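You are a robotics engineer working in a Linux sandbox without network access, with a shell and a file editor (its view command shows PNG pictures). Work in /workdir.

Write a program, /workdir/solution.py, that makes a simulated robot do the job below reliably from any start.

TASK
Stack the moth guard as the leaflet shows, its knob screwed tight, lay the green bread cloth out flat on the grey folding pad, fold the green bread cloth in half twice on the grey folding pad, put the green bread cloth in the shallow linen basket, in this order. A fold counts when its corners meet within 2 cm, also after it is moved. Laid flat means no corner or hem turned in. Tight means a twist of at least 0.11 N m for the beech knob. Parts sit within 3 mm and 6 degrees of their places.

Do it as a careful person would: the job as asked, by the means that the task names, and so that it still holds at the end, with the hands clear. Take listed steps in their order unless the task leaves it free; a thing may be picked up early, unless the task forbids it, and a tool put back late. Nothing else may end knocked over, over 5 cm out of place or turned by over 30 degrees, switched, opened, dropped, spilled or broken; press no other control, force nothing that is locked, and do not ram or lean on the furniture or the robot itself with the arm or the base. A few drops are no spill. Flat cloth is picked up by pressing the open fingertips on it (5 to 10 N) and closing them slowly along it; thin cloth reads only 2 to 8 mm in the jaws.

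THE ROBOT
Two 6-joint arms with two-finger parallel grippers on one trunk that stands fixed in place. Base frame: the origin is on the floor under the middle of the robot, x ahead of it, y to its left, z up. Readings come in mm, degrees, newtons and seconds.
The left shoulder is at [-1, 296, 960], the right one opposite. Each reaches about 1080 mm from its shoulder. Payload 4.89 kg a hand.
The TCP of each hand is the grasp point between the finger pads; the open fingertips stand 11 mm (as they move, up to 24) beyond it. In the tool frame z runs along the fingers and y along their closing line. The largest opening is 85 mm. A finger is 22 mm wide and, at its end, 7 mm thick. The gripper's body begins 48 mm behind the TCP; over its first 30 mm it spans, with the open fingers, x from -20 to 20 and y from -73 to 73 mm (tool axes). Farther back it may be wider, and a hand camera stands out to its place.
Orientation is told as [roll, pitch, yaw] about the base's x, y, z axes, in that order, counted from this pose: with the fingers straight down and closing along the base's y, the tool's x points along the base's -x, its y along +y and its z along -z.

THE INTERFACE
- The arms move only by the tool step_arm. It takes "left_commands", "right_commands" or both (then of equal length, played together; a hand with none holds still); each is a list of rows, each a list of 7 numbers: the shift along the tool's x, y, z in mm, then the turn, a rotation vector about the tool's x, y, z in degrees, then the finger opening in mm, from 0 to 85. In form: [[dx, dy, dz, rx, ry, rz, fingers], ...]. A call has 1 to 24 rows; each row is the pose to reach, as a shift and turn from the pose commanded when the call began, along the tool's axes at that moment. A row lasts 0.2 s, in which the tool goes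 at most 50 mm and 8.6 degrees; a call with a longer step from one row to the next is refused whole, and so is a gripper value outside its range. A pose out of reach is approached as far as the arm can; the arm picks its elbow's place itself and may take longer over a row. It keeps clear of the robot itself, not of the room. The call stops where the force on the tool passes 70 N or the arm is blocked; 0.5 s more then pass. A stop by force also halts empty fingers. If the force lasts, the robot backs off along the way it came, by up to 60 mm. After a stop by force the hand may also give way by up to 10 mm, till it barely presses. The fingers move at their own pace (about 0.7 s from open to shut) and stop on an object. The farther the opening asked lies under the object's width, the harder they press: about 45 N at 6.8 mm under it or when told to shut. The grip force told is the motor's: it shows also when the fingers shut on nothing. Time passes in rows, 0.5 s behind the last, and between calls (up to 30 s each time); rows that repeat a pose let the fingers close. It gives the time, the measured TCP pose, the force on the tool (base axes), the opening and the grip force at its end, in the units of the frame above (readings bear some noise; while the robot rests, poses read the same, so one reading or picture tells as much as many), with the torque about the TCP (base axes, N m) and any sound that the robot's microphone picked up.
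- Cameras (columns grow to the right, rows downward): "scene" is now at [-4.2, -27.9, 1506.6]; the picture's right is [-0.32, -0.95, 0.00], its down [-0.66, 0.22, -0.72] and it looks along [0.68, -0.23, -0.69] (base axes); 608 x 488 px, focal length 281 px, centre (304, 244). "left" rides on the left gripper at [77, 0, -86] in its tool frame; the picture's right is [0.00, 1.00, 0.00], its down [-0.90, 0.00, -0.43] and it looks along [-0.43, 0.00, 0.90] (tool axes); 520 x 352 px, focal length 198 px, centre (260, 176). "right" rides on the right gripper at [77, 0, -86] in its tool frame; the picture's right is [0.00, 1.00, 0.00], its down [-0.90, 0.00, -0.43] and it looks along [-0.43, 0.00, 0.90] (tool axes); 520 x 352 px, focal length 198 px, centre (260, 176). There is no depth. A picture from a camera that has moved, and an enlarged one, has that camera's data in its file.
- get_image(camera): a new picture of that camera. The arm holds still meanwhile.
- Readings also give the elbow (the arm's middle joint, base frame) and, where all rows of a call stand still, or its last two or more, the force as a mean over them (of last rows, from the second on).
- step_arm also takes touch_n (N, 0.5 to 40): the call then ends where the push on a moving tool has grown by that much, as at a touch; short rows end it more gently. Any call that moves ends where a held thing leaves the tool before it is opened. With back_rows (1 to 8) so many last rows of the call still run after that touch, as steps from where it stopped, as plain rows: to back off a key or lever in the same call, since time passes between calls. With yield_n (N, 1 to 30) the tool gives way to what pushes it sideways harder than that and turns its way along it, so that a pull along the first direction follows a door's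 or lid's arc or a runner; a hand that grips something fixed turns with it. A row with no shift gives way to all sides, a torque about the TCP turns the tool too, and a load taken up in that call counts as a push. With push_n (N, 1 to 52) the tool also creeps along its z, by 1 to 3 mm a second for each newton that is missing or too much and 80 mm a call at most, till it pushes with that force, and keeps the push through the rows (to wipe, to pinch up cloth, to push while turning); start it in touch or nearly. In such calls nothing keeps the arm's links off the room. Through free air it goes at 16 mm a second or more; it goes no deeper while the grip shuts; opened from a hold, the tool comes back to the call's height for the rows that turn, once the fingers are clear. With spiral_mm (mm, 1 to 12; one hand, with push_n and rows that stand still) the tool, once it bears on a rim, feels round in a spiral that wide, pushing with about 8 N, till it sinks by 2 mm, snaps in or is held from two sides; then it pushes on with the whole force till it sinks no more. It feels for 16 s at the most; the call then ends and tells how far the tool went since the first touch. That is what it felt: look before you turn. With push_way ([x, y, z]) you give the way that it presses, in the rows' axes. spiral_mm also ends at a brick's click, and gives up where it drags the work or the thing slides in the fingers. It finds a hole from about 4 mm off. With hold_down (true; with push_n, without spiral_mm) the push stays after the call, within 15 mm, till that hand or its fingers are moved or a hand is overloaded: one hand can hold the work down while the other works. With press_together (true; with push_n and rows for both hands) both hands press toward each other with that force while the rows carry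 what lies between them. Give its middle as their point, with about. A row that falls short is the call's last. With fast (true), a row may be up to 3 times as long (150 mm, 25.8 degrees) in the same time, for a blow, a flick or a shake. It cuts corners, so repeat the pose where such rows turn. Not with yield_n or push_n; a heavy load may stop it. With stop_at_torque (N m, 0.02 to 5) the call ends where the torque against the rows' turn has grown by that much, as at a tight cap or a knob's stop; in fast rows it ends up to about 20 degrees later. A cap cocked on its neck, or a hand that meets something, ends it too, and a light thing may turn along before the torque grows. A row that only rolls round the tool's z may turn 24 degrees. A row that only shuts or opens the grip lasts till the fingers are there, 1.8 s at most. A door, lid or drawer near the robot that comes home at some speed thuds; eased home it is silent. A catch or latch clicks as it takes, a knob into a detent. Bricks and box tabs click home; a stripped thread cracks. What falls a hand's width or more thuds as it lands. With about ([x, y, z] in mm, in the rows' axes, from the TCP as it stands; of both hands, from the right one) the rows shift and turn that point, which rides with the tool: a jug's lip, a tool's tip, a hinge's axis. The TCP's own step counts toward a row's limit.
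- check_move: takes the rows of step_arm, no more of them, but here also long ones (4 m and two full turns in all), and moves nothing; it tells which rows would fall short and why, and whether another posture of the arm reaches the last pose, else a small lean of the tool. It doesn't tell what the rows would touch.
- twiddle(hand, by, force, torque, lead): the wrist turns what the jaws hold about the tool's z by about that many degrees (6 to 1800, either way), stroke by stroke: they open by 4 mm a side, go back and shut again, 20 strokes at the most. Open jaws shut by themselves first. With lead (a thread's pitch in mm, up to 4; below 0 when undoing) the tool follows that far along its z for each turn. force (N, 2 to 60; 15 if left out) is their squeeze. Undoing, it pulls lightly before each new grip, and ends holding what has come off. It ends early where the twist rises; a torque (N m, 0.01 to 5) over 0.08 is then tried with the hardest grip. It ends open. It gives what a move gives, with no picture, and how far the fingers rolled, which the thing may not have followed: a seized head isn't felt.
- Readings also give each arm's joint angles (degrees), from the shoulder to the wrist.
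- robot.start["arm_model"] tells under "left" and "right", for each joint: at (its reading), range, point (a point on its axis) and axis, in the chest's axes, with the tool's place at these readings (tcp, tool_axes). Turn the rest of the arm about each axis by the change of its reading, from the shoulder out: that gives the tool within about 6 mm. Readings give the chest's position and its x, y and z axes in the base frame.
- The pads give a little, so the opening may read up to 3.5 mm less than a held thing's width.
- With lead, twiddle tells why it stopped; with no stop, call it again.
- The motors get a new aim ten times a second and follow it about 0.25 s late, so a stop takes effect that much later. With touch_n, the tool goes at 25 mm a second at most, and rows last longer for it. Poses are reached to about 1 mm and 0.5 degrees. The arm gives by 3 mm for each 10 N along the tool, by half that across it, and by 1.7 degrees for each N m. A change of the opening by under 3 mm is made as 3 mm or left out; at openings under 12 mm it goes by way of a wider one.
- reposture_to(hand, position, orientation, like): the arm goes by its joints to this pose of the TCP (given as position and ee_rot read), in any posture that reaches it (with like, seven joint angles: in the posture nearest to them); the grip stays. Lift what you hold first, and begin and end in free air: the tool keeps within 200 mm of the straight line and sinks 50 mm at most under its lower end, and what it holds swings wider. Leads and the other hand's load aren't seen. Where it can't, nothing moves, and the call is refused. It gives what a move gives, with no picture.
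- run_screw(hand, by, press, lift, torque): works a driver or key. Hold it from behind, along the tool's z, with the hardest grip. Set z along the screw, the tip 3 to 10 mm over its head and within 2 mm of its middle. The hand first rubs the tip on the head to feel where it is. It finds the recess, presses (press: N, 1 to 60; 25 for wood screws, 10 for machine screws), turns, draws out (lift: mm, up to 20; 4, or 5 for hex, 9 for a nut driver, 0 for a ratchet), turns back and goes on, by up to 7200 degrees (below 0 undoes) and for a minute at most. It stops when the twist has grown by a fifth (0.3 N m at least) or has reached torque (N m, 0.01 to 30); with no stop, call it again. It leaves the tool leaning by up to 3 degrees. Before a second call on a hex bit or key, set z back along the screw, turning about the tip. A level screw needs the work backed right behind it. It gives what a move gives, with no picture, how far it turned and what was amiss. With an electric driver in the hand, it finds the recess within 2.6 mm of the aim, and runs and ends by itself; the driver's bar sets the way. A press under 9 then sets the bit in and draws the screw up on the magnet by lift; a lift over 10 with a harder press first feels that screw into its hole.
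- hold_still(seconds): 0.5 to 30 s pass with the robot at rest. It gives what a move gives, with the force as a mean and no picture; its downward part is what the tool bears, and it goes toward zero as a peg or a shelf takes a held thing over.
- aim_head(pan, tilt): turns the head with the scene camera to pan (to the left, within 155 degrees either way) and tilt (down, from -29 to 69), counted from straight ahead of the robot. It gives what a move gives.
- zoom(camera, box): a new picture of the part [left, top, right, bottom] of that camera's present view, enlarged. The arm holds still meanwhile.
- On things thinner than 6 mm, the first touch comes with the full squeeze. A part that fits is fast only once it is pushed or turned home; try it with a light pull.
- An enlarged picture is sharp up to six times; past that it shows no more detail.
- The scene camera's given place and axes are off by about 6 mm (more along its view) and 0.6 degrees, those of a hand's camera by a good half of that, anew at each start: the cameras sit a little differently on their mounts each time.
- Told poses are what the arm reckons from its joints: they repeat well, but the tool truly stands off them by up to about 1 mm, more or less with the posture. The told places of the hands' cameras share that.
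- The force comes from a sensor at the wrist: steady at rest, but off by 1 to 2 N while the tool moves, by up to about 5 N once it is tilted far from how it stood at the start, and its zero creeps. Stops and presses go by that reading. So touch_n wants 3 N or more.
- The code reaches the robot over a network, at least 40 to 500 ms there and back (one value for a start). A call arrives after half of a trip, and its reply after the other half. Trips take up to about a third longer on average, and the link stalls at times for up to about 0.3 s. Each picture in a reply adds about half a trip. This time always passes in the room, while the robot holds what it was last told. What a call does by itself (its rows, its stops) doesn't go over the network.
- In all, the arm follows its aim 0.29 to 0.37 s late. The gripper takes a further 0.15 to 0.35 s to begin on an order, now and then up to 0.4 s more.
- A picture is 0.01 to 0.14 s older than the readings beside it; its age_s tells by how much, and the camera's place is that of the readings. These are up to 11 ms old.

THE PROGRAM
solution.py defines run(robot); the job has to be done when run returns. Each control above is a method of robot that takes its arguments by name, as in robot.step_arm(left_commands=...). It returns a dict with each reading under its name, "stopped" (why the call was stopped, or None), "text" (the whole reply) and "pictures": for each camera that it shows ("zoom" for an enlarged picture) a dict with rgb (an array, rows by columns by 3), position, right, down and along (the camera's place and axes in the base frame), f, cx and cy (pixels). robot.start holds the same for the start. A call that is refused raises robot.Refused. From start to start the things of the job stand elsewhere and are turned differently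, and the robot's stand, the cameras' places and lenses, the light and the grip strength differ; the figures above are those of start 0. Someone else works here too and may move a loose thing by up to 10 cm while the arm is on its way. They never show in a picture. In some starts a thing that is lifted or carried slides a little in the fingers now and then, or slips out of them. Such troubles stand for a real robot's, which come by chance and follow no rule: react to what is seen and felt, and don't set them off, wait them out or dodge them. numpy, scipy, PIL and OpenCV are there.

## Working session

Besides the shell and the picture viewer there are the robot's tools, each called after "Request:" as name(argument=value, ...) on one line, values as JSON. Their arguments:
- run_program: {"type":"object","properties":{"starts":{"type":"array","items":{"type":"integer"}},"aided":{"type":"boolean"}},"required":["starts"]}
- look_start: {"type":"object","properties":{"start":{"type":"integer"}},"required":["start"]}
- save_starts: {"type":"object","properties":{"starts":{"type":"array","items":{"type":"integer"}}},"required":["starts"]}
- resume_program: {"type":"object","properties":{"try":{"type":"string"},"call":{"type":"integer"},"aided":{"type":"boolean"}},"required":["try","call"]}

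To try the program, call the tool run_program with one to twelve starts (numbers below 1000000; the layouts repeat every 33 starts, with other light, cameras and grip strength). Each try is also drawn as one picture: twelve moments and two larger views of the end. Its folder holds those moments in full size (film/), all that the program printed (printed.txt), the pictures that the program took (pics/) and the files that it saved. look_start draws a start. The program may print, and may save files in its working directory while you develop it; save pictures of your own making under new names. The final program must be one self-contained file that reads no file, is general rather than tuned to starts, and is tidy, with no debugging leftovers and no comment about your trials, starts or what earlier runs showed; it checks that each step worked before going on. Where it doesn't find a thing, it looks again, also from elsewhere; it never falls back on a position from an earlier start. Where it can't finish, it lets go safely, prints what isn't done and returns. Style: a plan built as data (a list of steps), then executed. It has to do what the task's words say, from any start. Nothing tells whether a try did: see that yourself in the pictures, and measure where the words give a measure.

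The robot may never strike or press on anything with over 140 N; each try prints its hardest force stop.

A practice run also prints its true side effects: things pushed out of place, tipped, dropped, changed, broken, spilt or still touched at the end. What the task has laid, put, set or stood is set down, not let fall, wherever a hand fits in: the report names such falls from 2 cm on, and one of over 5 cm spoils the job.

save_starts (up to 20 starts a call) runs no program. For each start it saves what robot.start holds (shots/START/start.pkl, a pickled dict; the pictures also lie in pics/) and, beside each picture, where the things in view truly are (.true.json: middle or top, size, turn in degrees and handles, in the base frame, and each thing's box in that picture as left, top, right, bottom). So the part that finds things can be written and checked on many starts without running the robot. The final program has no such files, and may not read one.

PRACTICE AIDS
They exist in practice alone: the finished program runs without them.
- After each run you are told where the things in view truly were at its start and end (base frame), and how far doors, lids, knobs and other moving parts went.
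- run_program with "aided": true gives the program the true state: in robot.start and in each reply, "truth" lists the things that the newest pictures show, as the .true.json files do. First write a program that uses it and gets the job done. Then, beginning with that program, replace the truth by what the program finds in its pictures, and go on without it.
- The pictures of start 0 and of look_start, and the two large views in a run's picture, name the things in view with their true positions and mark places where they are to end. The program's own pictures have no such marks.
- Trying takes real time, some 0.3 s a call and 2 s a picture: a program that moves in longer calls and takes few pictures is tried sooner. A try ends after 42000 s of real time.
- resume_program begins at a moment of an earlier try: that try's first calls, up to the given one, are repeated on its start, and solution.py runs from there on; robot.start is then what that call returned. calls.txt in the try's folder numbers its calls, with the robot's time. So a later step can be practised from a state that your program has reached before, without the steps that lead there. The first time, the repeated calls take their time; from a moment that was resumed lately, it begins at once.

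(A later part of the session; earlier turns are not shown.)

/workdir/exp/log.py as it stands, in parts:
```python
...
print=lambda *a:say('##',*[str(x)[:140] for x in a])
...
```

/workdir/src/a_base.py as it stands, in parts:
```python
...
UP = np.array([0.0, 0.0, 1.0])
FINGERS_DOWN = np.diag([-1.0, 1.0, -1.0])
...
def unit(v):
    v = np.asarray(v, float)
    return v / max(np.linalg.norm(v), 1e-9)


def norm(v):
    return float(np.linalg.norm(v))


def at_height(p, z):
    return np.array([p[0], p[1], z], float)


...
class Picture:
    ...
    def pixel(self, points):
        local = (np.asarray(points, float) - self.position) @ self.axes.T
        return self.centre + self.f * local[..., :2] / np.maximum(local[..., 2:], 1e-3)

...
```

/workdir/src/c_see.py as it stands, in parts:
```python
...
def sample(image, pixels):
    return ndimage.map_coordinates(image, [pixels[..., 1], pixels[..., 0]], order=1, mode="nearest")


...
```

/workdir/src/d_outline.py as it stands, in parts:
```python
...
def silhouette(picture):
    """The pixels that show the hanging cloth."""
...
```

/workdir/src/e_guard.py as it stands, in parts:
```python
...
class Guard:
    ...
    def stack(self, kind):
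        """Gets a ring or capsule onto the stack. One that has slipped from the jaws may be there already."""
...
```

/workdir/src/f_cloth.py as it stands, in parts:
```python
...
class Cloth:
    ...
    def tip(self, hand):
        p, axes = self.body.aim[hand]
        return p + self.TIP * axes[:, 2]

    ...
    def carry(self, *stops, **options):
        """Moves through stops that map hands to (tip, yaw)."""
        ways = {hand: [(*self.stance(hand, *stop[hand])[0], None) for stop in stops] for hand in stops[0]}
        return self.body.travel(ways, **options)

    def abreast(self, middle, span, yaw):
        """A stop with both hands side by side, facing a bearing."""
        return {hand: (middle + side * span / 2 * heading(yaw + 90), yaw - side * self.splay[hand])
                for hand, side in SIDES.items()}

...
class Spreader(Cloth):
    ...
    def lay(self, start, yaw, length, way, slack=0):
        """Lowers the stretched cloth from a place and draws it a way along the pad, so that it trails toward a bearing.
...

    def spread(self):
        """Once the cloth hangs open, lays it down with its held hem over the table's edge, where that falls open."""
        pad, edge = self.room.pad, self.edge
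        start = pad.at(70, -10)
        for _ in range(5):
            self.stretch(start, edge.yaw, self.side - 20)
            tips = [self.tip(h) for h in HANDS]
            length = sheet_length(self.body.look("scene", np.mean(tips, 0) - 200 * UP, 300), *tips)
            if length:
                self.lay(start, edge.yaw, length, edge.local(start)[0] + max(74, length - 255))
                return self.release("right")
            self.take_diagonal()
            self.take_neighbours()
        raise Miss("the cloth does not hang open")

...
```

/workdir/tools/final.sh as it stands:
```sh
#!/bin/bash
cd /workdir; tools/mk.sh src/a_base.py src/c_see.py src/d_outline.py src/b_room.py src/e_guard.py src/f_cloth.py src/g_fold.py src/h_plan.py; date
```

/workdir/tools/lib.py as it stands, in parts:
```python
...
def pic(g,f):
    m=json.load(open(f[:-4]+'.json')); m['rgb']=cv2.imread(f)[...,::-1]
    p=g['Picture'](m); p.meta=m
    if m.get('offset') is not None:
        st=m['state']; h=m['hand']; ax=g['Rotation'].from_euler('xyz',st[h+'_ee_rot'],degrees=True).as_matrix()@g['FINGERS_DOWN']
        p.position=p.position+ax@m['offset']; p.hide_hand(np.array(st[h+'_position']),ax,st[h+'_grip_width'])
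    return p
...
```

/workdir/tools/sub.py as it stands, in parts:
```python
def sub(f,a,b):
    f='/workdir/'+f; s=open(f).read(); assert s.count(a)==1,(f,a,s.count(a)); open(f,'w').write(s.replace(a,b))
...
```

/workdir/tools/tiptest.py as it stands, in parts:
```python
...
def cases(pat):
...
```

```bash
cd /workdir && cat src/a_base.py src/b_room.py
```

```text
import copy
import math
import random
from collections import namedtuple
from contextlib import suppress
from functools import partial
from itertools import permutations

import cv2
import numpy as np
from scipy import ndimage
from scipy.spatial.transform import Rotation

UP = np.array([0.0, 0.0, 1.0])
FINGERS_DOWN = np.diag([-1.0, 1.0, -1.0])
HANDS = ("left", "right")
SIDES = {"left": 1, "right": -1}
PAD_SIDES = (415, 475)
BASKET_HEIGHT = 46.0


class Miss(Exception):
    """An attempt at a step did not work out."""


class Slip(Miss):
    """What was between the fingers has left them."""


class Undone(Miss):
    """The result of the step before no longer holds."""


# ---------------------------------------------------------------- geometry

def unit(v):
    v = np.asarray(v, float)
    return v / max(np.linalg.norm(v), 1e-9)


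def norm(v):
    return float(np.linalg.norm(v))


def at_height(p, z):
    return np.array([p[0], p[1], z], float)


def heading(deg):
    return np.array([math.cos(math.radians(deg)), math.sin(math.radians(deg)), 0.0])


def bearing(v):
    return math.degrees(math.atan2(v[1], v[0]))


def wrap(deg, period=360.0):
    return (deg + period / 2) % period - period / 2


def turn(axis, deg):
    return Rotation.from_rotvec(unit(axis) * deg, degrees=True).as_matrix()


def turn_vector(matrix):
    return Rotation.from_matrix(matrix).as_rotvec(degrees=True)


def tool_axes(yaw, lean=0.0, toward=None):
    """Fingers down and turned by yaw, then leaned so that they point toward a bearing."""
    axes = turn(UP, yaw) @ FINGERS_DOWN
    if lean:
        axes = turn(np.cross(heading(yaw if toward is None else toward), UP), lean) @ axes
    return axes


def finger_length(opening):
    """How far the fingertips stand beyond the TCP."""
    return 24 - 13 * (opening / 85) ** 1.9


class Frame:
    """A level frame, turned by a yaw."""

    def __init__(self, centre, yaw):
        self.centre, self.yaw = centre, yaw
        self.x, self.y = heading(yaw), heading(yaw + 90)

    def at(self, x, y, z=0.0):
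        return self.centre + x * self.x + y * self.y + z * UP

    def local(self, points):
        return (np.asarray(points)[..., :2] - self.centre[:2]) @ np.array([self.x[:2], self.y[:2]]).T


class Picture:
    """A camera picture with its pinhole model."""

    def __init__(self, data):
        self.rgb = np.ascontiguousarray(data["rgb"])
        self.position = np.array(data["position"], float)
        self.axes = np.array([unit(data[k]) for k in ("right", "down", "along")])
        self.f = float(data["f"])
        self.centre = np.array([data["cx"], data["cy"]], float) - 0.5
        self.size = np.array(self.rgb.shape[1::-1])
        self.free = np.ones(self.rgb.shape[:2], bool)

    def pixel(self, points):
        local = (np.asarray(points, float) - self.position) @ self.axes.T
        return self.centre + self.f * local[..., :2] / np.maximum(local[..., 2:], 1e-3)

    def box(self, point, radius):
        """The part of the picture that shows a ball."""
        sight = unit(point - self.position)
        marks = self.pixel([point + s * radius * unit(np.cross(sight, a)) for a in self.axes[:2] for s in (1, -1)])
        size = self.size * np.clip((np.ptp(marks, axis=0) / self.size).max(), 1 / 6, 0.98)
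        corner = np.clip((marks.min(0) + marks.max(0) - size) / 2, 0, self.size - size)
        return [round(float(v)) for v in (*corner, *(corner + size))]

    def hide_hand(self, p, axes, opening):
        """Marks the pixels that the camera's own gripper covers."""
        half, tip = opening / 2, finger_length(opening)
        blocks = [(12, [(half - 1, tip + 1), (half + 8, tip + 1), (half - 1, tip - 40), (half + 9, tip - 40)]),
                  (19, [(half + 2, tip - 24), (half + 16, tip - 24), (half - 6, tip - 44), (8, -56), (73, -56)]),
                  (20, [(0, -46), (40, -46), (0, -70), (73, -70)])]
        covered = np.zeros(self.free.shape, np.uint8)
        for depth, outline in blocks:
            for side in (1, -1):
                corners = np.array([(x, side * y, z) for y, z in outline for x in (depth, -depth)])
                cv2.fillConvexPoly(covered, cv2.convexHull(self.pixel(p + corners @ axes.T).astype(np.int32)), 1)
        self.free = covered == 0


# ---------------------------------------------------------------- the arms

class Reach:
    """Inverse kinematics of one arm in the posture that it starts in."""

    def __init__(self, model, chest):
        point, axis = np.array(model["point"], float), np.array(model["axis"], float)
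        self.base = point[0] + chest
        self.range = np.array(model["range"], float)
        across = unit(axis[1])
        flat = lambda v: v - across * (v @ across)
        self.upper, self.fore = norm(flat(point[3] - point[1])), norm(flat(point[4] - point[3]))
        self.offset = (point[5] - point[0]) @ across
        self.side = np.sign(self.offset)
        tcp, along = np.array(model["tcp"], float), np.array(model["tool_axes"], float)[2]
        self.hand = (tcp - point[5]) @ along
        self.wrist = abs((tcp - point[5]) @ unit(axis[5]))

    def solve(self, p, axes):
        """The spare reach in mm and the joint angles, with the places of the wrist."""
        centre = p - self.hand * axes[:, 2]
        d = centre - self.base
        radius = max(norm(d[:2]), abs(self.offset) + 1)
        azimuth = bearing(d) - math.degrees(math.asin(self.offset / radius))
        out, across = heading(azimuth), heading(azimuth + 90)
        w = unit(np.cross(axes[:, 2], across))
        joint = centre - self.wrist * w
        x, z = (joint - self.base) @ out, joint[2] - self.base[2]
        span = math.hypot(x, z)
        cosine = (span ** 2 - self.upper ** 2 - self.fore ** 2) / (2 * self.upper * self.fore)
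        elbow = math.acos(np.clip(cosine, -1, 1))
        inner = math.atan2(self.fore * math.sin(elbow), self.upper + self.fore * math.cos(elbow))
        shoulder = 90 - math.degrees(math.atan2(z, x) + inner)
        pitch = shoulder + math.degrees(elbow) + math.degrees(math.atan2(w[2], w @ out))
        roll = 90 - self.side * math.degrees(math.asin(np.clip(axes[:, 2] @ across, -1, 1)))
        spin = self.side * math.degrees(math.atan2(w @ axes[:, 1], -w @ axes[:, 0]))
        angles = np.array([self.side * azimuth, shoulder, 0, math.degrees(elbow), pitch, roll, spin])
        return self.upper + self.fore - span, angles, centre, joint - self.offset * across

    def margin(self, p, axes):
        """How comfortably a pose is reached; below zero it is not."""
        spare, angles, _, _ = self.solve(np.asarray(p, float), axes)
        room = np.minimum(angles - self.range[:, 0], self.range[:, 1] - angles)[[0, 1, 4, 5, 6]]
        return min(spare - 6, 3 * (room.min() - 4), 3 * (66 - abs(angles[5] - 90)), 3 * (156 - angles[3]))

    def nearest(self, p, axes, spare=4):
        """The place, drawn toward the shoulder as far as it is out of reach."""
        return p + 1.3 * min(0, self.solve(p, axes)[0] - spare) * unit(at_height(p - self.base, 0))

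    def between(self, start, end):
        """Poses on the straight line from one pose to another that turn the wrist within its range."""
        ends = []
        for p, axes in (start, end):
            a = self.solve(p, axes)[1]
            ends.append(np.radians([self.side * a[0], a[4] - a[1] - a[3], self.side * (90 - a[5]), self.side * a[6]]))
        count = math.ceil(np.abs(ends[1] - ends[0]).max() / math.radians(35))
        poses = []
        for t in np.arange(1, count) / max(count, 1):
            azimuth, pitch, roll, spin = ends[0] + t * (ends[1] - ends[0])
            out = heading(math.degrees(azimuth))
            across = np.cross(UP, out)
            w = math.cos(pitch) * out + math.sin(pitch) * UP
            z = math.sin(roll) * across + math.cos(roll) * np.cross(across, w)
            x = -math.cos(spin) * w - math.sin(spin) * np.cross(z, w)
            p, axes = start[0] + t * (end[0] - start[0]), np.column_stack([x, np.cross(z, x), z])
            poses.append((self.nearest(p, axes, 20), axes))
        return poses + [end]

    def balls(self, p, axes, opening):
        """Balls (centre and radius) that cover the hand, its camera and the wrist."""
        tip, half = finger_length(opening), opening / 2
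        hand = [(0, 0, -72, 30), (0, 0, -108, 40), (0, 0, -150, 41), (0, 0, -195, 43), (0, 0, -250, 52),
                (50, 0, -100, 13), (82, 0, -97, 22)]
        for s in (1, -1):
            hand += [(6, s * (half + 3), tip - 6, 6), (-6, s * (half + 3), tip - 6, 6), (0, s * half, tip - 20, 11),
                     (0, s * (half + 8), tip - 40, 14), (0, s * (0.7 * half + 22), -42, 20),
                     (0, s * (0.4 * half + 36), -62, 21)]
        hand = np.array(hand, float)
        _, angles, centre, joint = self.solve(p, axes)
        across = self.offset * heading(self.side * angles[0] + 90)
        wrist = [(*(joint + t * across), 52) for t in (0, 0.5, 1)] + [(*(joint + across + centre) / 2, 44)]
        return np.vstack([np.column_stack([p + hand[:, :3] @ axes.T, hand[:, 3]]), wrist])


class Body:
    """The robot's controls in terms of poses in the base frame."""

    def __init__(self, robot):
        self.robot = robot
        self.state = dict(robot.start)
        chest = np.array(self.state["chest position"], float)
        self.reach = {h: Reach(self.state["arm_model"][h], chest) for h in HANDS}
        self.aim = {h: self.pose(h) for h in HANDS}
        self.opening = {h: min(85.0, self.width(h)) for h in HANDS}
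        self.first = {h: (Picture(robot.start["pictures"][h]), self.pose(h), self.width(h)) for h in HANDS}
        self.camera_offset = {h: np.zeros(3) for h in HANDS}
        self.scene = Picture(robot.start["pictures"]["scene"])

    def pose(self, hand):
        angles = self.state[hand + "_ee_rot"]
        axes = Rotation.from_euler("xyz", angles, degrees=True).as_matrix() @ FINGERS_DOWN
        return np.array(self.state[hand + "_position"], float), axes

    def width(self, hand):
        return float(self.state[hand + "_grip_width"])

    def force(self, hand):
        return np.array(self.state[hand + "_wrist_force"], float)

    def call(self, name, **arguments):
        try:
            reply = getattr(self.robot, name)(**{key: value for key, value in arguments.items() if value is not None})
        except self.robot.Refused as refusal:
            raise Miss(f"{name} was refused: {refusal}") from None
        self.state.update(reply)
        return reply

    def commands(self, poses):
        """Rows for the robot; poses maps a hand to its rows (position, axes, opening)."""
        commands = {}
        for hand, rows in poses.items():
            p0, axes0 = self.aim[hand]
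            commands[hand + "_commands"] = [
                [round(float(v), 3) for v in (*(axes0.T @ (p - p0)), *turn_vector(axes0.T @ axes), opening)]
                for p, axes, opening in rows]
        return commands

    def reaches(self, hand, way):
        """Whether the robot reckons that a hand gets through some waypoints."""
        return f"{hand} hand would fall short" not in self.call("check_move", **self.commands({hand: way}))

    def play(self, poses, **options):
        """Moves through rows in one call."""
        reply = self.call("step_arm", **self.commands(poses), **options)
        bent = reply["stopped"] or any(k in options for k in ("push_n", "yield_n"))
        for hand, rows in poses.items():
            p, axes, self.opening[hand] = rows[-1]
            here, facing = self.pose(hand)
            astray = norm(here - p) > 3 or norm(turn_vector(facing.T @ axes)) > 2
            self.aim[hand] = (here, facing) if bent or astray else (np.array(p, float), axes)
        if reply["stopped"] and "asked" not in reply["stopped"]:
            raise (Slip if "left the tool" in reply["stopped"] else Miss)(reply["stopped"])
        return reply

    def travel(self, ways, pace=42.0, **options):
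        """Moves hands together through waypoints (position, axes, opening); None keeps a value."""
        last = {h: (*self.aim[h], self.opening[h]) for h in ways}
        rows = {h: [] for h in ways}
        for leg in range(max(map(len, ways.values()))):
            goal = {h: tuple(old if new is None else new for old, new in zip(last[h], way[min(leg, len(way) - 1)]))
                    for h, way in ways.items()}
            swing = {h: turn_vector(last[h][1].T @ goal[h][1]) for h in ways}
            count = 1
            for h in ways:
                shift = norm(goal[h][0] - last[h][0])
                spin = 22 if shift < 1e-3 and norm(swing[h][:2]) < 1e-3 else 8
                count = max(count, math.ceil(max(shift / pace, norm(swing[h]) / spin) - 1e-6))
            for h in ways:
                for t in np.arange(1, count + 1) / count:
                    rows[h].append((last[h][0] + t * (goal[h][0] - last[h][0]),
                                    last[h][1] @ Rotation.from_rotvec(t * swing[h], degrees=True).as_matrix(),
                                    goal[h][2]))
            last = goal
        total = len(next(iter(rows.values())))
        chunk = math.ceil(total / math.ceil(total / 24))
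        for first in range(0, total, chunk):
            reply = self.play({h: r[first:first + chunk] for h, r in rows.items()}, **options)
            if reply["stopped"]:
                break
            if any(norm(self.pose(h)[0] - r[first:first + chunk][-1][0]) > 20 for h, r in rows.items()):
                raise Miss("a hand did not reach its place")
        return reply

    def route(self, hand, stops):
        """Waypoints through the stops (position, axes, opening) that keep the wrist within its range."""
        way, last = [], self.aim[hand]
        for p, axes, opening in stops:
            goal = (last[0] if p is None else p, last[1] if axes is None else axes)
            way += [(*pose, opening) for pose in self.reach[hand].between(last, goal)]
            last = goal
        return way

    def go(self, hand, p=None, axes=None, opening=None, **options):
        return self.travel({hand: self.route(hand, [(p, axes, opening)])}, **options)

    def camera(self, hand, pose):
        """Where a hand's camera is, and its axes, with the tool at a pose."""
        picture, (p, axes), _ = self.first[hand]
        change = pose[1] @ axes.T
        return pose[0] + change @ (picture.position - p) + pose[1] @ self.camera_offset[hand], picture.axes @ change.T

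    def look(self, camera, point=None, radius=None):
        """A new picture, enlarged round a point if one is given."""
        whole = self.scene
        if camera in HANDS:
            p, axes = self.pose(camera)
            whole = copy.copy(self.first[camera][0])
            whole.position, whole.axes = self.camera(camera, (p, axes))
        if point is None:
            picture = Picture(self.call("get_image", camera=camera)["pictures"][camera])
        else:
            picture = Picture(self.call("zoom", camera=camera, box=whole.box(point, radius))["pictures"]["zoom"])
        if camera in HANDS:
            picture.position += axes @ self.camera_offset[camera]
            picture.hide_hand(p, axes, self.width(camera))
        return picture


# ---------------------------------------------------------------- the table and what stands on it

class Room:
    """The table, pad and basket; what a hand must keep clear of is listed as upright posts (x, y, top, radius)."""

    def __init__(self, body):
        self.body = body
        self.z = np.mean([body.pose(h)[0][2] for h in HANDS]) - 320
        self.pad = self.basket = None
        self.posts = {}

    def clearance(self, hand, p, axes, opening, ignore=()):
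        """The gap in mm between a hand at a pose and the nearest thing."""
        balls = self.body.reach[hand].balls(np.asarray(p, float), axes, opening)
        gap = (balls[:, 2] - balls[:, 3])[balls[:, 3] > 15].min() - self.z
        posts = [post for name, group in self.posts.items() if name not in ignore for post in group]
        if posts:
            posts = np.array(posts, float)
            beside = np.linalg.norm(balls[:, None, :2] - posts[:, :2], axis=-1) - posts[:, 3]
            above = balls[:, 2:3] - posts[:, 2]
            apart = np.where((beside > 0) & (above > 0), np.hypot(beside, above), np.maximum(beside, above))
            gap = min(gap, (apart - balls[:, 3:]).min())
        return float(gap)

    def ease(self, hand, poses, opening, ignore=()):
        """The least of spare reach and clearance over some poses; below zero they will not do."""
        return min(min(self.body.reach[hand].margin(p, axes), self.clearance(hand, p, axes, opening, ignore))
                   for p, axes in poses)

    def twist(self, hand, pose):
        """How far the wrist has to roll to get to a pose."""
        solve = self.body.reach[hand].solve
        return abs(solve(*pose)[1][6] - solve(*self.body.aim[hand])[1][6])

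    def over(self, hand, p, axes, opening=None, height=225):
        """Waypoints up to a height above the table, across and down to a pose."""
        here, facing = self.body.aim[hand]
        stops = []
        for place, turned, wide in ((here, facing, None), (p, axes, opening)):
            if place[2] < self.z + height - 10:
                stops.append((self.body.reach[hand].nearest(at_height(place, self.z + height), turned), turned, wide))
        return self.body.route(hand, stops + [(p, axes, opening)])

    def hop(self, hand, p, axes, opening=None, height=225, **options):
        return self.body.travel({hand: self.over(hand, p, axes, opening, height)}, **options)

    def berth(self, hand):
        """A place out of the way, in front of the hand's own shoulder."""
        reach = self.body.reach[hand]
        return at_height(reach.base + [380, -60 * reach.side, 0], self.z + 330)

    def park(self, *hands):
        ways = {hand: self.over(hand, self.berth(hand), tool_axes(0), 85) for hand in hands
                if norm(self.body.aim[hand][0] - self.berth(hand)) > 40}
        if ways:
            self.body.travel(ways)

    def view(self, hand, point, distance, radius=None, leans=(-6, 4, -16, 14, -26, 24, -38, 36), yaws=range(-180, 180, 30)):
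        """A picture of a point from as nearly above as the hand gets."""
        poses = []
        for lean in leans:
            for yaw in yaws:
                axes = tool_axes(yaw, lean)
                camera = self.body.camera(hand, (np.zeros(3), axes))[0]
                pose = point - distance * (axes @ unit([-0.115, 0, 1])) - camera, axes
                cost = abs(lean + 6) + 0.08 * self.twist(hand, pose) - 10 * min(0, self.ease(hand, [pose], 85) - 8)
                poses.append((cost, pose))
        self.hop(hand, *min(poses, key=lambda option: option[0])[1], 85)
        return self.body.look(hand, point, radius) if radius else self.body.look(hand)

    def sweep(self, point, height=450):
        """Two enlarged pictures from one place of the right hand's camera that together show the whole pad."""
        body, pictures = self.body, []
        stances = [tool_axes(self.pad.yaw, lean) for lean in (-8, 12)]
        stances = [(body.camera("right", (np.zeros(3), axes))[0], axes) for axes in stances]
        eye = point - 95 * self.pad.x + height * UP
        for camera, axes in 2 * stances:
            eye = body.reach["right"].nearest(eye - camera, axes, 8) + camera
        for (camera, axes), ahead in zip(stances, (-135, 100)):
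            self.hop("right", eye - camera, axes, 85)
            pictures.append(body.look("right", point + ahead * self.pad.x, 195))
        return pictures

    def green_heaps(self, picture, near, half):
        """The middles of green patches on the table, the largest first."""
        plan = Plan(picture, at_height(near, self.z + 30), half, 4.0)
        green = tint(plan.rgb, "green")
        mask = plan.seen & (green - ndimage.median_filter(green[::8, ::8], 15).repeat(8, 0).repeat(8, 1)
                            [:len(green), :len(green)] > 0.14)
        labels, count = ndimage.label(opened(closed(mask, 3), 4))
        patches = sorted((plan.xy[labels == k + 1] for k in range(count)), key=len, reverse=True)
        return [patch for patch in patches if len(patch) > 250]

    def calibrate(self):
        """Finds where the hand cameras sit, from their own fingers seen against several backgrounds."""
        body = self.body
        self.park(*HANDS)
        views = {h: [body.first[h]] for h in HANDS}
        body.camera_offset = {h: np.zeros(3) for h in HANDS}
        for yaw in (110, 55, -50, 0):
            body.travel({h: [(None, tool_axes(yaw * body.reach[h].side), 85)] for h in HANDS})
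            for hand in HANDS:
                views[hand].append((body.look(hand), body.pose(hand), body.width(hand)))
        body.camera_offset = {h: camera_offset(views[h]) for h in HANDS}

    def sight_pad(self, near):
        """Looks for the pad round a place, moving over it; gives the pad, the green heaps on it and two pictures."""
        for _ in range(3):
            pictures = [self.view("right", near + [-70, y, 0], 500, leans=(0, 10, 20, 30), yaws=(0,)) for y in (0, -240)]
            z = table_height(pictures, near, self.z + np.arange(-130, 130, 4.0))
            pad = Square(pictures[0], at_height(near, z), 400, PAD_SIDES, "slate", far=0.2)
            if norm((pad.centre - near)[:2]) < 170:
                break
            near = at_height(pad.at(-60, 0), self.z)
        return pad, self.green_heaps(pictures[0], pad.centre, pad.half + 30), pictures

    def survey(self):
        """Finds the table's height, the pad under the cloth and the basket."""
        self.park(*HANDS)
        patches = self.green_heaps(self.body.look("scene"), np.array([520.0, 0, 0]), 680)
        places = [patch.mean(0) for patch in patches[:2]] + [(760, y) for y in (-300, -80, -520)]
        for place in places:
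            pad, heaps, pictures = self.sight_pad(at_height(place, self.z))
            if pad.score > 0.24 and heaps:
                self.posts["cloth"] = [(*xy, pad.centre[2] + 85, 16) for xy in heaps[0][::24]]
                if self.touch(pad):
                    break
        else:
            raise Miss("the pad with the cloth is not in sight")
        self.z = self.body.pose("right")[0][2] - finger_length(0)
        pad = self.pad = Square(pictures[0], at_height(pad.centre, self.z), 40, PAD_SIDES, "slate", far=0.2)
        self.posts["leaflet"] = [(*pad.at(pad.half + back, y)[:2], self.z + top, 30) for y in range(-304, 305, 38)
                                 for back, top in ((-50, 60), (-25, 130), (0, 200), (30, 280))]
        self.basket = Frame(pad.at(0, -pad.half - 160, BASKET_HEIGHT), pad.yaw)
        if not self.see_basket(pictures[1]):
            self.find_basket()
        self.park("right")

    def see_basket(self, picture):
        """Notes where the basket is, if a picture shows it."""
        basket = Square(picture, self.basket.centre, 190, (220, 315), "brown")
        if basket.score < 0.38:
            return False
        self.basket = basket
        edge = np.linspace(-1, 1, 17) * basket.half
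        self.posts["basket"] = [(*basket.at(*xy)[:2], self.z + BASKET_HEIGHT + 5, 9) for along in edge
                                for side in edge[[0, -1]] for xy in ((along, side), (side, along))]
        return True

    def find_basket(self):
        for shift in ((0, 0), (-80, 60), (80, -60), (-60, -120)):
            if self.see_basket(self.view("right", self.basket.at(*shift), 400)):
                return
        raise Miss("the basket is not in sight")

    def touch(self, pad):
        """Feels for the pad on a bare spot; tells whether it is there."""
        axes = tool_axes(0)
        spots = [pad.at(x, y, finger_length(0)) for x in (-180, -120, -50) for y in range(-120, 121, 40)]
        spot = max(spots, key=lambda p: self.ease("right", [(p, axes)], 0))
        self.hop("right", spot + 24 * UP, axes, 0)
        return bool(self.body.go("right", spot - 48 * UP, touch_n=3, pace=2)["stopped"])
```

```bash
cd /workdir && grep -h -E "SWEEPW|BLUNT|blunt" runs/057_start*/log.txt | cut -c1-220; cat exp/log.py; cat tools/sub.py; cat tools/tiptest.py | head -40
```

```text
[ 750|103|232s] SWEEPW 0:[-30,1] 45:[-34,23] 90:[-34,32] 0:[-32,34] -45:[-32,29] 0:[-22,39]
[ 766|106|236s] SWEEPW chosen 0 [-17,22]
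[ 674|97|198s] SWEEPW 0:[-29,38] 45:[7,41] 90:[6,31] 0:[-17,44] -45:[-18,51] 0:[-1,49]
[ 689|100|201s] SWEEPW chosen 0 [-8,40]
[ 949|112|245s] SWEEPW 0:[106,32] 45:[100,-16] 90:[95,-44] 0:[-59,52] -45:[-30,58] 0:[7,58]
[ 966|115|249s] SWEEPW chosen 0 [-3,53]
[ 788|114|219s] SWEEPW 0:[-2,22] 45:[17,25] 90:[12,20] 0:[0,26] -45:[-7,27] 0:[5,27]
[ 802|117|223s] SWEEPW chosen 45 [15,14]
[ 779|116|262s] SWEEPW 0:[2,-94] 45:[-2,-104] 90:[-13,-111] 0:[11,-101] -45:[90,35] 0:[72,-72]
[ 795|119|266s] SWEEPW chosen -45 [21,-88]
[ 756|95|217s] SWEEPW 0:[96,-57] 45:[111,-39] 90:[80,-95] 0:[16,53] -45:[-36,46] 0:[16,49]
[ 772|98|221s] SWEEPW chosen 0 [-5,39]
[ 396|75|154s] SWEEPW 0:[-5,37] 45:[-3,34] 90:[5,31] 0:[21,46] -45:[8,46] 0:[38,43]
[ 406|78|157s] SWEEPW chosen 0 [31,34]
# ---- dev logging round the real program
import os as _os, traceback as _tb
_START=int(_os.getcwd().split('start')[-1]) if 'start' in _os.getcwd() else -1
print=lambda *a:say('##',*[str(x)[:140] for x in a])
_G={}
def _wrapm(cls,name,after):
    f=getattr(cls,name)
    def g(self,*a,**k):
        r=f(self,*a,**k)
        try: after(self,r,*a)
        except Miss: raise
        except Exception as e: say('logerr',name,repr(e)[:60]) if 'truth' in _G['room'].body.state else None
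        return r
    setattr(cls,name,g)
def _near(b,name,p):
    t=truth(b,name)
    return min(t,key=lambda t:norm((np.array(t.get('centre',t.get('top')))-p)[:2])) if t else None
def _cl(self,r,kind,c,*a):
    t=_near(self.body,kind.name,c); e=None if r[0] is None else (r[0]-t['centre'])[:2]
    if e is None or norm(e)>2.5 or t['tilt']>2 or r[1] is not None: say('look',kind.name[-4:],e,'tilt',t['tilt'],r[1])
def _rod(self,r,*a):
    t=truth(self.body,'moth guard foot')[0]; say('.rod',(self.rod-t['centre'])[:2],'tip',self.tip-t['foot_top_z'][1],'tilt',t['tilt'])
def _scan(self,r,*a): say('.scan',a,self.rod[:2],' '.join(f"{p.kind.name[-4]}{p.score:.2f}" for p in self.loose))
_wrapm(Guard,'close_look',_cl); _wrapm(Guard,'sight_rod',_rod); _wrapm(Guard,'scan',_scan)
_wrapm(Guard,'grasp',lambda s,r,k,*a:say('.grasp',r[2]-s.room.z,s.body.width('left')-2*k.radius*s.scale))
_wrapm(Guard,'shift',lambda s,r,k,b,*a:say('shift',k.name[-4:],*a))
_wrapm(Guard,'stack',lambda s,r,k:say('.top',len(s.stacked),s.top-s.base,s.scale))
def _knob(s,r):
    b=s.body; zoom_at(b,'scene',b.scene,at_height(s.rod,s.top-70),150); say('GUARD done')
    k,f=truth(b,'beech knob')[0],truth(b,'moth guard foot')[0]; say('.knob',k['foot_top_z'][0]-f['foot_top_z'][1],np.array(k['centre'])-f['centre'])
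_wrapm(Guard,'screw_knob',_knob)
_wrapm(Guard,'tighten',lambda s,r,k:say('tighten',r,s.body.state['left_moment'][2],k))
def _room(s,r,b): _G['room']=s
_wrapm(Room,'__init__',_room)
def _sv(s,r): say('.offset',*s.body.camera_offset.values()); say('.grey folding pad',s.pad.centre); say('.PAD',s.pad.yaw); say('.basket',s.basket.centre)
_wrapm(Room,'survey',_sv); _wrapm(Room,'sweep',lambda s,r,*a:say('.SWEEP'))
_wrapm(Room,'see_basket',lambda s,r,*a:say('.see_basket',r,s.basket.centre,s.basket.yaw,s.basket.half,s.basket.score))
_wrapm(Cloth,'feel_edge',lambda s,r:(_G.update(C=s),say('.edge',s.room.pad.local(s.edge.centre),s.edge.yaw-s.room.pad.yaw,s.room.pad.half,list(s.lean.values()))))
def T3(C):
    c=np.array(truth(C.body,'green bread cloth')[0]['own_corners']); return np.c_[C.edge.local(c),c[:,2]-C.room.z]
def snap(s,tag,z=250):
    t=truth(s.body,'green bread cloth')
    if not t: return say(tag)
    t=t[0]; c=np.array(t['own_corners'])
    say(tag,*[f"{h[0]}{np.argmin(np.linalg.norm(c-s.tip(h),axis=1))}/{np.linalg.norm(c-s.tip(h),axis=1).min():.0f}" for h in HANDS if s.body.opening[h]==0])
_wrapm(Spreader,'take_lowest',lambda s,r,*a:snap(s,f'took {s.span():.0f}',350))
_wrapm(Spreader,'stretch',lambda s,r,*a:snap(s,f'str {s.span():.0f}',250))
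def _lo(s,r,*a):
    c=np.array(truth(s.body,'green bread cloth')[0]['own_corners']); say('.tip',(r-c[np.argmin(c[:,2])]).round())
_wrapm(Spreader,'sight_lowest',_lo)
def _q(q): return (q.sides.round(),'sk%.0f bl%.0f rg%.0f'%(q.skew,q.blunt.max(),q.ragged))
def _fl(s,r,o):
    q=Quad(o,s.edge.yaw); t=truth(s.body,'green bread cloth')
    say('FLAT' if r<s.BLUNT else 'open',t[0]['lies_open'] if t else '',*((q.blunt.round(),*(_q(q)+(min(q.hems),) if r>99 else ()),'z',T3(s)[[np.argmin(np.linalg.norm(T3(s)[:,:2]-s.edge.local(c),axis=1)) for c in q.corners],2].round() if t else '') if o.area>90000 else ()))
_wrapm(Spreader,'bluntness',_fl); _wrapm(Spreader,'smooth',lambda s,r,*a:say('smooth'))
_tt=turned_thing
def turned_thing(*a):
    r=_tt(*a); say('knobfit',r[0],r[2][2]); return r
_sc=sheet_length
def sheet_length(*a):
    r=_sc(*a); say('cover %.0f'%(r or 0)); return r
def _mf(s,r,q,n):
    say('FOLD',n,'est %.0f'%r,*_q(q))
    c=T3(s); d=np.linalg.norm(c[:,None]-c,axis=-1)[np.triu_indices(4,1)]
    say('   true',np.sort(d)[:2].round() if n==2 else round(d.max()),(c-c.mean(0)*(n==4))[:,:2].round())
_wrapm(Folder,'misfit',_mf)
_wrapm(Cloth,'swivel',lambda s,r,m,a,*_:say('swivel',round(a)))
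_wrapm(Spreader,'take_hem',lambda s,r,o:say('hem',r))
_wrapm(Cloth,'clamp',lambda s,r,a,*_:say('.clamp',[s.body.width(h) for h in a]))
_nc=near_corner
def near_corner(p,guess,yaw,side):
    r=_nc(p,guess,yaw,side); C=_G['C']
    if truth(C.body,'green bread cloth'):
        d=T3(C)[:,:2]-C.edge.local(r); say('.corner',side,(C.edge.local(r)-C.edge.local(guess)).round(),d[(np.linalg.norm(d,axis=1)<40)&(T3(C)[:,2]<30)].round())
    return r
_run=run
def run(robot):
    try: _run(robot)
    except Exception: say('CRASH',_tb.format_exc()[-700:])
def _ser(v):
    if isinstance(v,np.ndarray): return f"np.array({v.tolist()})"
    if isinstance(v,Kind): return {FOOT:'FOOT',RING:'RING',CAPSULE:'CAPSULE',KNOB:'KNOB'}[v]
    if isinstance(v,Part): return "Part(%s)"%','.join(map(_ser,v))
    if isinstance(v,Frame): return f"_fr({_ser(v.centre)},{float(v.yaw)},{getattr(v,'half',0)})"
    if isinstance(v,dict): return "{%s}"%','.join(f"{k!r}:{_ser(x)}" for k,x in v.items() if k not in('room','body'))
    if isinstance(v,(list,tuple)): return "[%s]"%','.join(map(_ser,v))
    return repr(v.item() if isinstance(v,np.generic) else v)
def _fr(c,y,h):
    f=Frame(c,y); f.half=h; f.score=1; return f
_wrapm(Guard,'__init__',lambda s,r,*a:_G.update(G=s)); _wrapm(Cloth,'__init__',lambda s,r,*a:_G.update(C=s))
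_c1=Body.call
def _dump(self,name,**k):
    if 'C' in _G:
        s=_ser([vars(_G['room']),vars(_G['G']),vars(_G['C']),dict(camera_offset=self.camera_offset,opening=self.opening)])
        if s!=_G.get('last'): _G['last']=s; open('state.txt','a').write(f"{_N[0]} {s}\n")
    return _c1(self,name,**k)
Body.call=_dump
def sub(f,a,b):
    f='/workdir/'+f; s=open(f).read(); assert s.count(a)==1,(f,a,s.count(a)); open(f,'w').write(s.replace(a,b))
def cut(f,a,b,new):
    f='/workdir/'+f; s=open(f).read(); i=s.index(a); j=s.index(b,i+1) if b else len(s); open(f,'w').write(s[:i]+new+s[j:])
import sys,re; sys.path.insert(0,'tools')
from lib import *
g=load('a_base.py','c_see.py','d_outline.py'); globals().update(g)
def cases(pat):
    for d in sorted(glob.glob(f'runs/{pat}_start*')):
        for l in open(d+'/log.txt'):
            if '] took' in l:
                n=int(l.split('|')[1]); fs=[glob.glob(f'{d}/p{k:03d}_[lr]z.png') for k in (n-5,n-3,n-1)]
                if all(fs):
                    P=[pic(g,f[0]) for f in fs]; h=P[0].meta['hand']; o=('left','right')[h=='left']; st=P[0].meta['state']
                    ax=Rotation.from_euler('xyz',st[o+'_ee_rot'],degrees=True).as_matrix()@FINGERS_DOWN
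                    C=[np.array([t for t in p.meta['truth'] if 'own_corners' in t][0]['own_corners']) for p in P]
                    k=np.argmin(C[2][:,2]); t=[t for t in P[2].meta['truth'] if 'own_corners' in t][0]
                    yield d[5:].replace('start','')+f':{n}',P,np.array(st[o+'_position'])+20*ax[:,2],C[2][k],C[0][k],t
if __name__=='__main__':
    E=[]
    for name,P,grip,c,c0,t in cases(sys.argv[1]):
        tip=lowest_tip(P,grip,800); e=tip-c if tip is not None else np.full(3,999.); E.append(e)
        if norm(e-[0,0,4])>float(sys.argv[2]): print(name,e.round(),'moved %.0f'%norm(c-c0),'rel',(c-grip).round())
    E=np.array(E); print(len(E),np.percentile(E,(10,25,50,75,90),axis=0).round(1))
```

```bash
cd /workdir && cat > tools/tiprel.py <<'E'
import sys; sys.argv=sys.argv[:1]; sys.path.insert(0,'tools')
from tiptest import *
R=[]
for pat in ('048','056','057','042'):
    for name,P,grip,c,c0,t in cases(pat):
        a=unit(at_height(grip-P[-1].position,0)); r=c-grip
        R.append((-r[2], r@a, np.cross(a,r)[2]))
R=np.array(R); print(len(R))
for lo,hi in ((0,200),(200,300),(300,400),(400,600)):
    m=(R[:,0]>=lo)&(R[:,0]<hi)
    if m.any(): print(lo,hi,m.sum(),'along',np.percentile(R[m,1],(0,5,50,95,100)).round(),'side',np.percentile(R[m,2],(0,5,50,95,100)).round())
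E
timeout 550 python3 tools/tiprel.py
```

```text
273
0 200 20 along [-54. -33.  31.  65.  74.] side [-67. -50.   6.  52.  53.]
200 300 38 along [-80. -64.   2.  50.  58.] side [-87. -57.  15.  64. 101.]
300 400 18 along [-123.  -70.  -13.   38.   43.] side [-53. -52.  40.  91.  92.]
400 600 197 along [-95. -75.  -9.  58.  86.] side [-87. -62.  29.  84. 105.]
```

```bash
cd /workdir && grep -h "\.tip" runs/05[67]_start*/log.txt runs/048_start*/log.txt | sed 's/.*tip//' | python3 -c "
import sys,numpy as np
E=np.array([eval(l) for l in sys.stdin]); n=np.linalg.norm(E,axis=1); print(len(E),(n>40).sum()); print(E[n>40].tolist())"; grep -H "\.tip" runs/05[67]_start*/log.txt runs/048_start*/log.txt | python3 -c "
import sys,numpy as np
for l in sys.stdin:
    e=eval(l.split('tip')[1])
    if np.linalg.norm(e)>60: print(l.strip()[5:].replace('/log.txt',''))"
```

```text
219 47
[[43, -37, -12], [8, -43, -16], [59, 107, 0], [90, 22, -29], [87, 15, -31], [-90, 9, -16], [-29, -24, -31], [179, -61, -44], [176, -69, -43], [208, -140, -56], [34, -39, -15], [29, -35, -13], [143, -28, -60], [-3, 30, -31], [143, -76, -38], [55, -39, -23], [37, -20, -10], [89, -146, -48], [54, -93, -42], [56, -94, -46], [48, -15, -19], [88, -115, -51], [82, -40, -21], [57, -13, -37], [41, -28, -12], [45, -51, -37], [27, 128, -11], [98, -67, -52], [55, -131, -87], [2, -100, -46], [111, -155, -100], [42, -22, -16], [101, -38, -26], [44, -21, -8], [59, -14, -12], [80, -53, -12], [82, -35, -46], [85, -31, -48], [83, -27, -53], [67, -53, -20], [160, -69, -66], [64, -26, -22], [100, -34, -60], [62, -155, -46], [-38, -75, -22], [111, -132, -49], [27, 61, -2]]
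056_start830:[1388|276|604s] .tip [59,107,-0]
056_start842:[1599|313|688s] .tip [90,22,-29]
056_start842:[1696|321|703s] .tip [87,15,-31]
056_start842:[2488|425|931s] .tip [-90,9,-16]
056_start847:[5039|679|1643s] .tip [179,-61,-44]
056_start847:[5119|687|1665s] .tip [176,-69,-43]
056_start847:[5199|695|1687s] .tip [208,-140,-56]
056_start855:[2829|454|1052s] .tip [143,-28,-60]
057_start747:[ 318|66|114s] .tip [143,-76,-38]
057_start825:[ 256|58|98s] .tip [55,-39,-23]
048_start768:[2427|466|1134s] .tip [89,-146,-48]
048_start769:[1232|250|548s] .tip [54,-93,-42]
048_start774:[2055|445|985s] .tip [56,-94,-46]
048_start774:[2407|492|1094s] .tip [88,-115,-51]
048_start782:[ 381|124|313s] .tip [82,-40,-21]
048_start782:[ 441|132|332s] .tip [57,-13,-37]
048_start782:[ 708|168|432s] .tip [45,-51,-37]
048_start782:[ 788|177|454s] .tip [27,128,-11]
048_start782:[ 855|185|472s] .tip [98,-67,-52]
048_start782:[4398|669|1788s] .tip [55,-131,-87]
048_start782:[4440|678|1810s] .tip [2,-100,-46]
048_start782:[4487|686|1832s] .tip [111,-155,-100]
048_start785:[1132|255|567s] .tip [101,-38,-26]
048_start785:[2453|447|1011s] .tip [59,-14,-12]
048_start785:[2846|495|1134s] .tip [80,-53,-12]
048_start787:[1510|299|704s] .tip [82,-35,-46]
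048_start787:[1780|325|752s] .tip [85,-31,-48]
048_start787:[1944|339|778s] .tip [83,-27,-53]
048_start787:[2226|361|841s] .tip [67,-53,-20]
048_start788:[1765|389|878s] .tip [160,-69,-66]
048_start788:[1894|415|920s] .tip [64,-26,-22]
048_start788:[2191|450|995s] .tip [100,-34,-60]
048_start788:[2748|517|1122s] .tip [62,-155,-46]
048_start788:[2834|525|1141s] .tip [-38,-75,-22]
048_start788:[2926|533|1163s] .tip [111,-132,-49]
048_start791:[1183|274|600s] .tip [27,61,-2]
```

```bash
cd /workdir && cat > tools/tiptest2.py <<'E'
import sys; A=sys.argv; sys.argv=A[:1]; sys.path.insert(0,'tools')
from tiptest import *
from multiprocessing import Pool
def lt(pictures, grip, floor, free, w, gaps):
    away = unit(at_height(grip - pictures[-1].position, 0))
    upward = UP + 0.15 * away
    low, high = at_height(grip - 130, floor), grip + [130, 130, -70]
    for cell in (4.0, 1.0):
        points = np.stack(np.meshgrid(*(np.arange(a, b, cell) for a, b in zip(low, high))), -1).reshape(-1, 3)
        apart = np.sort([sample(gap, picture.pixel(points) + 200) * np.linalg.norm(points - picture.position, axis=1)
                         for picture, gap in zip(pictures, gaps)], axis=0)
        astray = np.maximum(0, apart[1] - cell) + np.maximum(0, apart[2] - 28)
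        best = np.argmin(points @ upward + 0.7 * apart.sum(0) + 3 * astray + w*np.maximum(0,(points-grip)@away-free))
        low, high = points[best] - 14, points[best] + 14
    return points[best] if astray[best] < 10 else None
def allcases():
  for d in sorted(glob.glob('runs/04[8]_start*')+glob.glob('runs/05[67]_start*')):
    for l in open(d+'/log.txt'):
        if '] .tip' in l:
            n=int(l.split('|')[1]); fs=[glob.glob(f'{d}/p{k:03d}_[lr]z.png') for k in (n-4,n-2,n)]
            if all(fs): yield [f[0] for f in fs]
V=[(500,0),(45,1),(20,0.6),(0,0.4),(60,2)]
def one(fs):
    P=[pic(g,f) for f in fs]; h=P[0].meta['hand']; o=('left','right')[h=='left']; st=P[0].meta['state']
    ax=Rotation.from_euler('xyz',st[o+'_ee_rot'],degrees=True).as_matrix()@FINGERS_DOWN
    grip=np.array(st[o+'_position'])+20*ax[:,2]
    C=np.array([t for t in P[2].meta['truth'] if 'own_corners' in t][0]['own_corners']); c=C[np.argmin(C[:,2])]
    gaps = [cv2.distanceTransform((~np.pad(silhouette(p), 200)).astype(np.uint8), cv2.DIST_L2, 5) / p.f for p in P]
    out=[]
    for v in V:
        t=lt(P,grip,800,*v,gaps); out.append(999 if t is None else np.linalg.norm(C-t,axis=1).min())
    return out+[grip[2]-c[2]]
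if __name__=='__main__':
    cs=list(allcases()); R=np.array(Pool(8).map(one,cs)); print(len(R))
    for m in (R[:,-1]>380,R[:,-1]<=380):
        for k,v in enumerate(V): print(v,m.sum(),[(R[m,k]>t).sum() for t in (10,20,30,50,80,500)])
E
nproc; timeout 570 python3 tools/tiptest2.py
```

```text
2
219
(500, 0) 138 [np.int64(26), np.int64(10), np.int64(6), np.int64(2), np.int64(1), np.int64(0)]
(45, 1) 138 [np.int64(27), np.int64(8), np.int64(5), np.int64(1), np.int64(0), np.int64(0)]
(20, 0.6) 138 [np.int64(37), np.int64(22), np.int64(15), np.int64(2), np.int64(0), np.int64(0)]
(0, 0.4) 138 [np.int64(33), np.int64(13), np.int64(7), np.int64(3), np.int64(1), np.int64(0)]
(60, 2) 138 [np.int64(21), np.int64(8), np.int64(5), np.int64(1), np.int64(0), np.int64(0)]
(500, 0) 81 [np.int64(59), np.int64(50), np.int64(44), np.int64(34), np.int64(25), np.int64(0)]
(45, 1) 81 [np.int64(51), np.int64(40), np.int64(30), np.int64(16), np.int64(5), np.int64(0)]
(20, 0.6) 81 [np.int64(53), np.int64(41), np.int64(31), np.int64(13), np.int64(4), np.int64(0)]
(0, 0.4) 81 [np.int64(49), np.int64(37), np.int64(24), np.int64(10), np.int64(4), np.int64(0)]
(60, 2) 81 [np.int64(53), np.int64(42), np.int64(33), np.int64(22), np.int64(10), np.int64(0)]
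```

```bash
cd /workdir && grep -n "upward" src/d_outline.py; grep -n "unfurl" src/f_cloth.py
```

```text
167:    upward = UP + 0.15 * unit(at_height(grip - pictures[-1].position, 0))
174:        best = np.argmin(points @ upward + 0.7 * apart.sum(0) + 3 * astray)
```

```bash
cd /workdir && python3 - <<'E'
import sys; sys.path.insert(0,'tools')
from sub import *
sub('src/d_outline.py','''    upward = UP + 0.15 * unit(at_height(grip - pictures[-1].position, 0))
    low, high = at_height(grip - 150, floor), grip + [150, 150, -70]
''','''    away = unit(at_height(grip - pictures[-1].position, 0))
    low, high = at_height(grip - 130, floor), grip + [130, 130, -70]
''')
sub('src/d_outline.py','''        best = np.argmin(points @ upward + 0.7 * apart.sum(0) + 3 * astray)
''','''        behind = (points - grip) @ away
        best = np.argmin(points[:, 2] + 0.15 * behind + 1.5 * np.maximum(0, behind - 50) + 0.7 * apart.sum(0) + 3 * astray)
''')
sub('src/f_cloth.py','''    def spread(self):
''','''    def unfurl(self):
        """Turns the left wrist to and fro, so that a hem that hangs turned in swings out."""
        middle, span = (self.tip("left") + self.tip("right")) / 2, self.span()
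        for self.splay["left"], slack in ((90, 0), (0, 8), (-45, 13), (0, 2)):
            self.carry(self.abreast(middle, span - slack, self.edge.yaw))

    def spread(self):
''')
sub('src/f_cloth.py','''            if length:
                self.lay(''','''            if length:
                if self.splay["left"] == 0:
                    self.unfurl()
                self.lay(''')
E
tools/final.sh; python3 -m pyflakes solution.py 2>&1 | head; wc solution.py; python3 -c "import solution"
```

```text
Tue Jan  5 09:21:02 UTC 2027
python3.13: No module named pyflakes
  2001  13202 106928 solution.py
```

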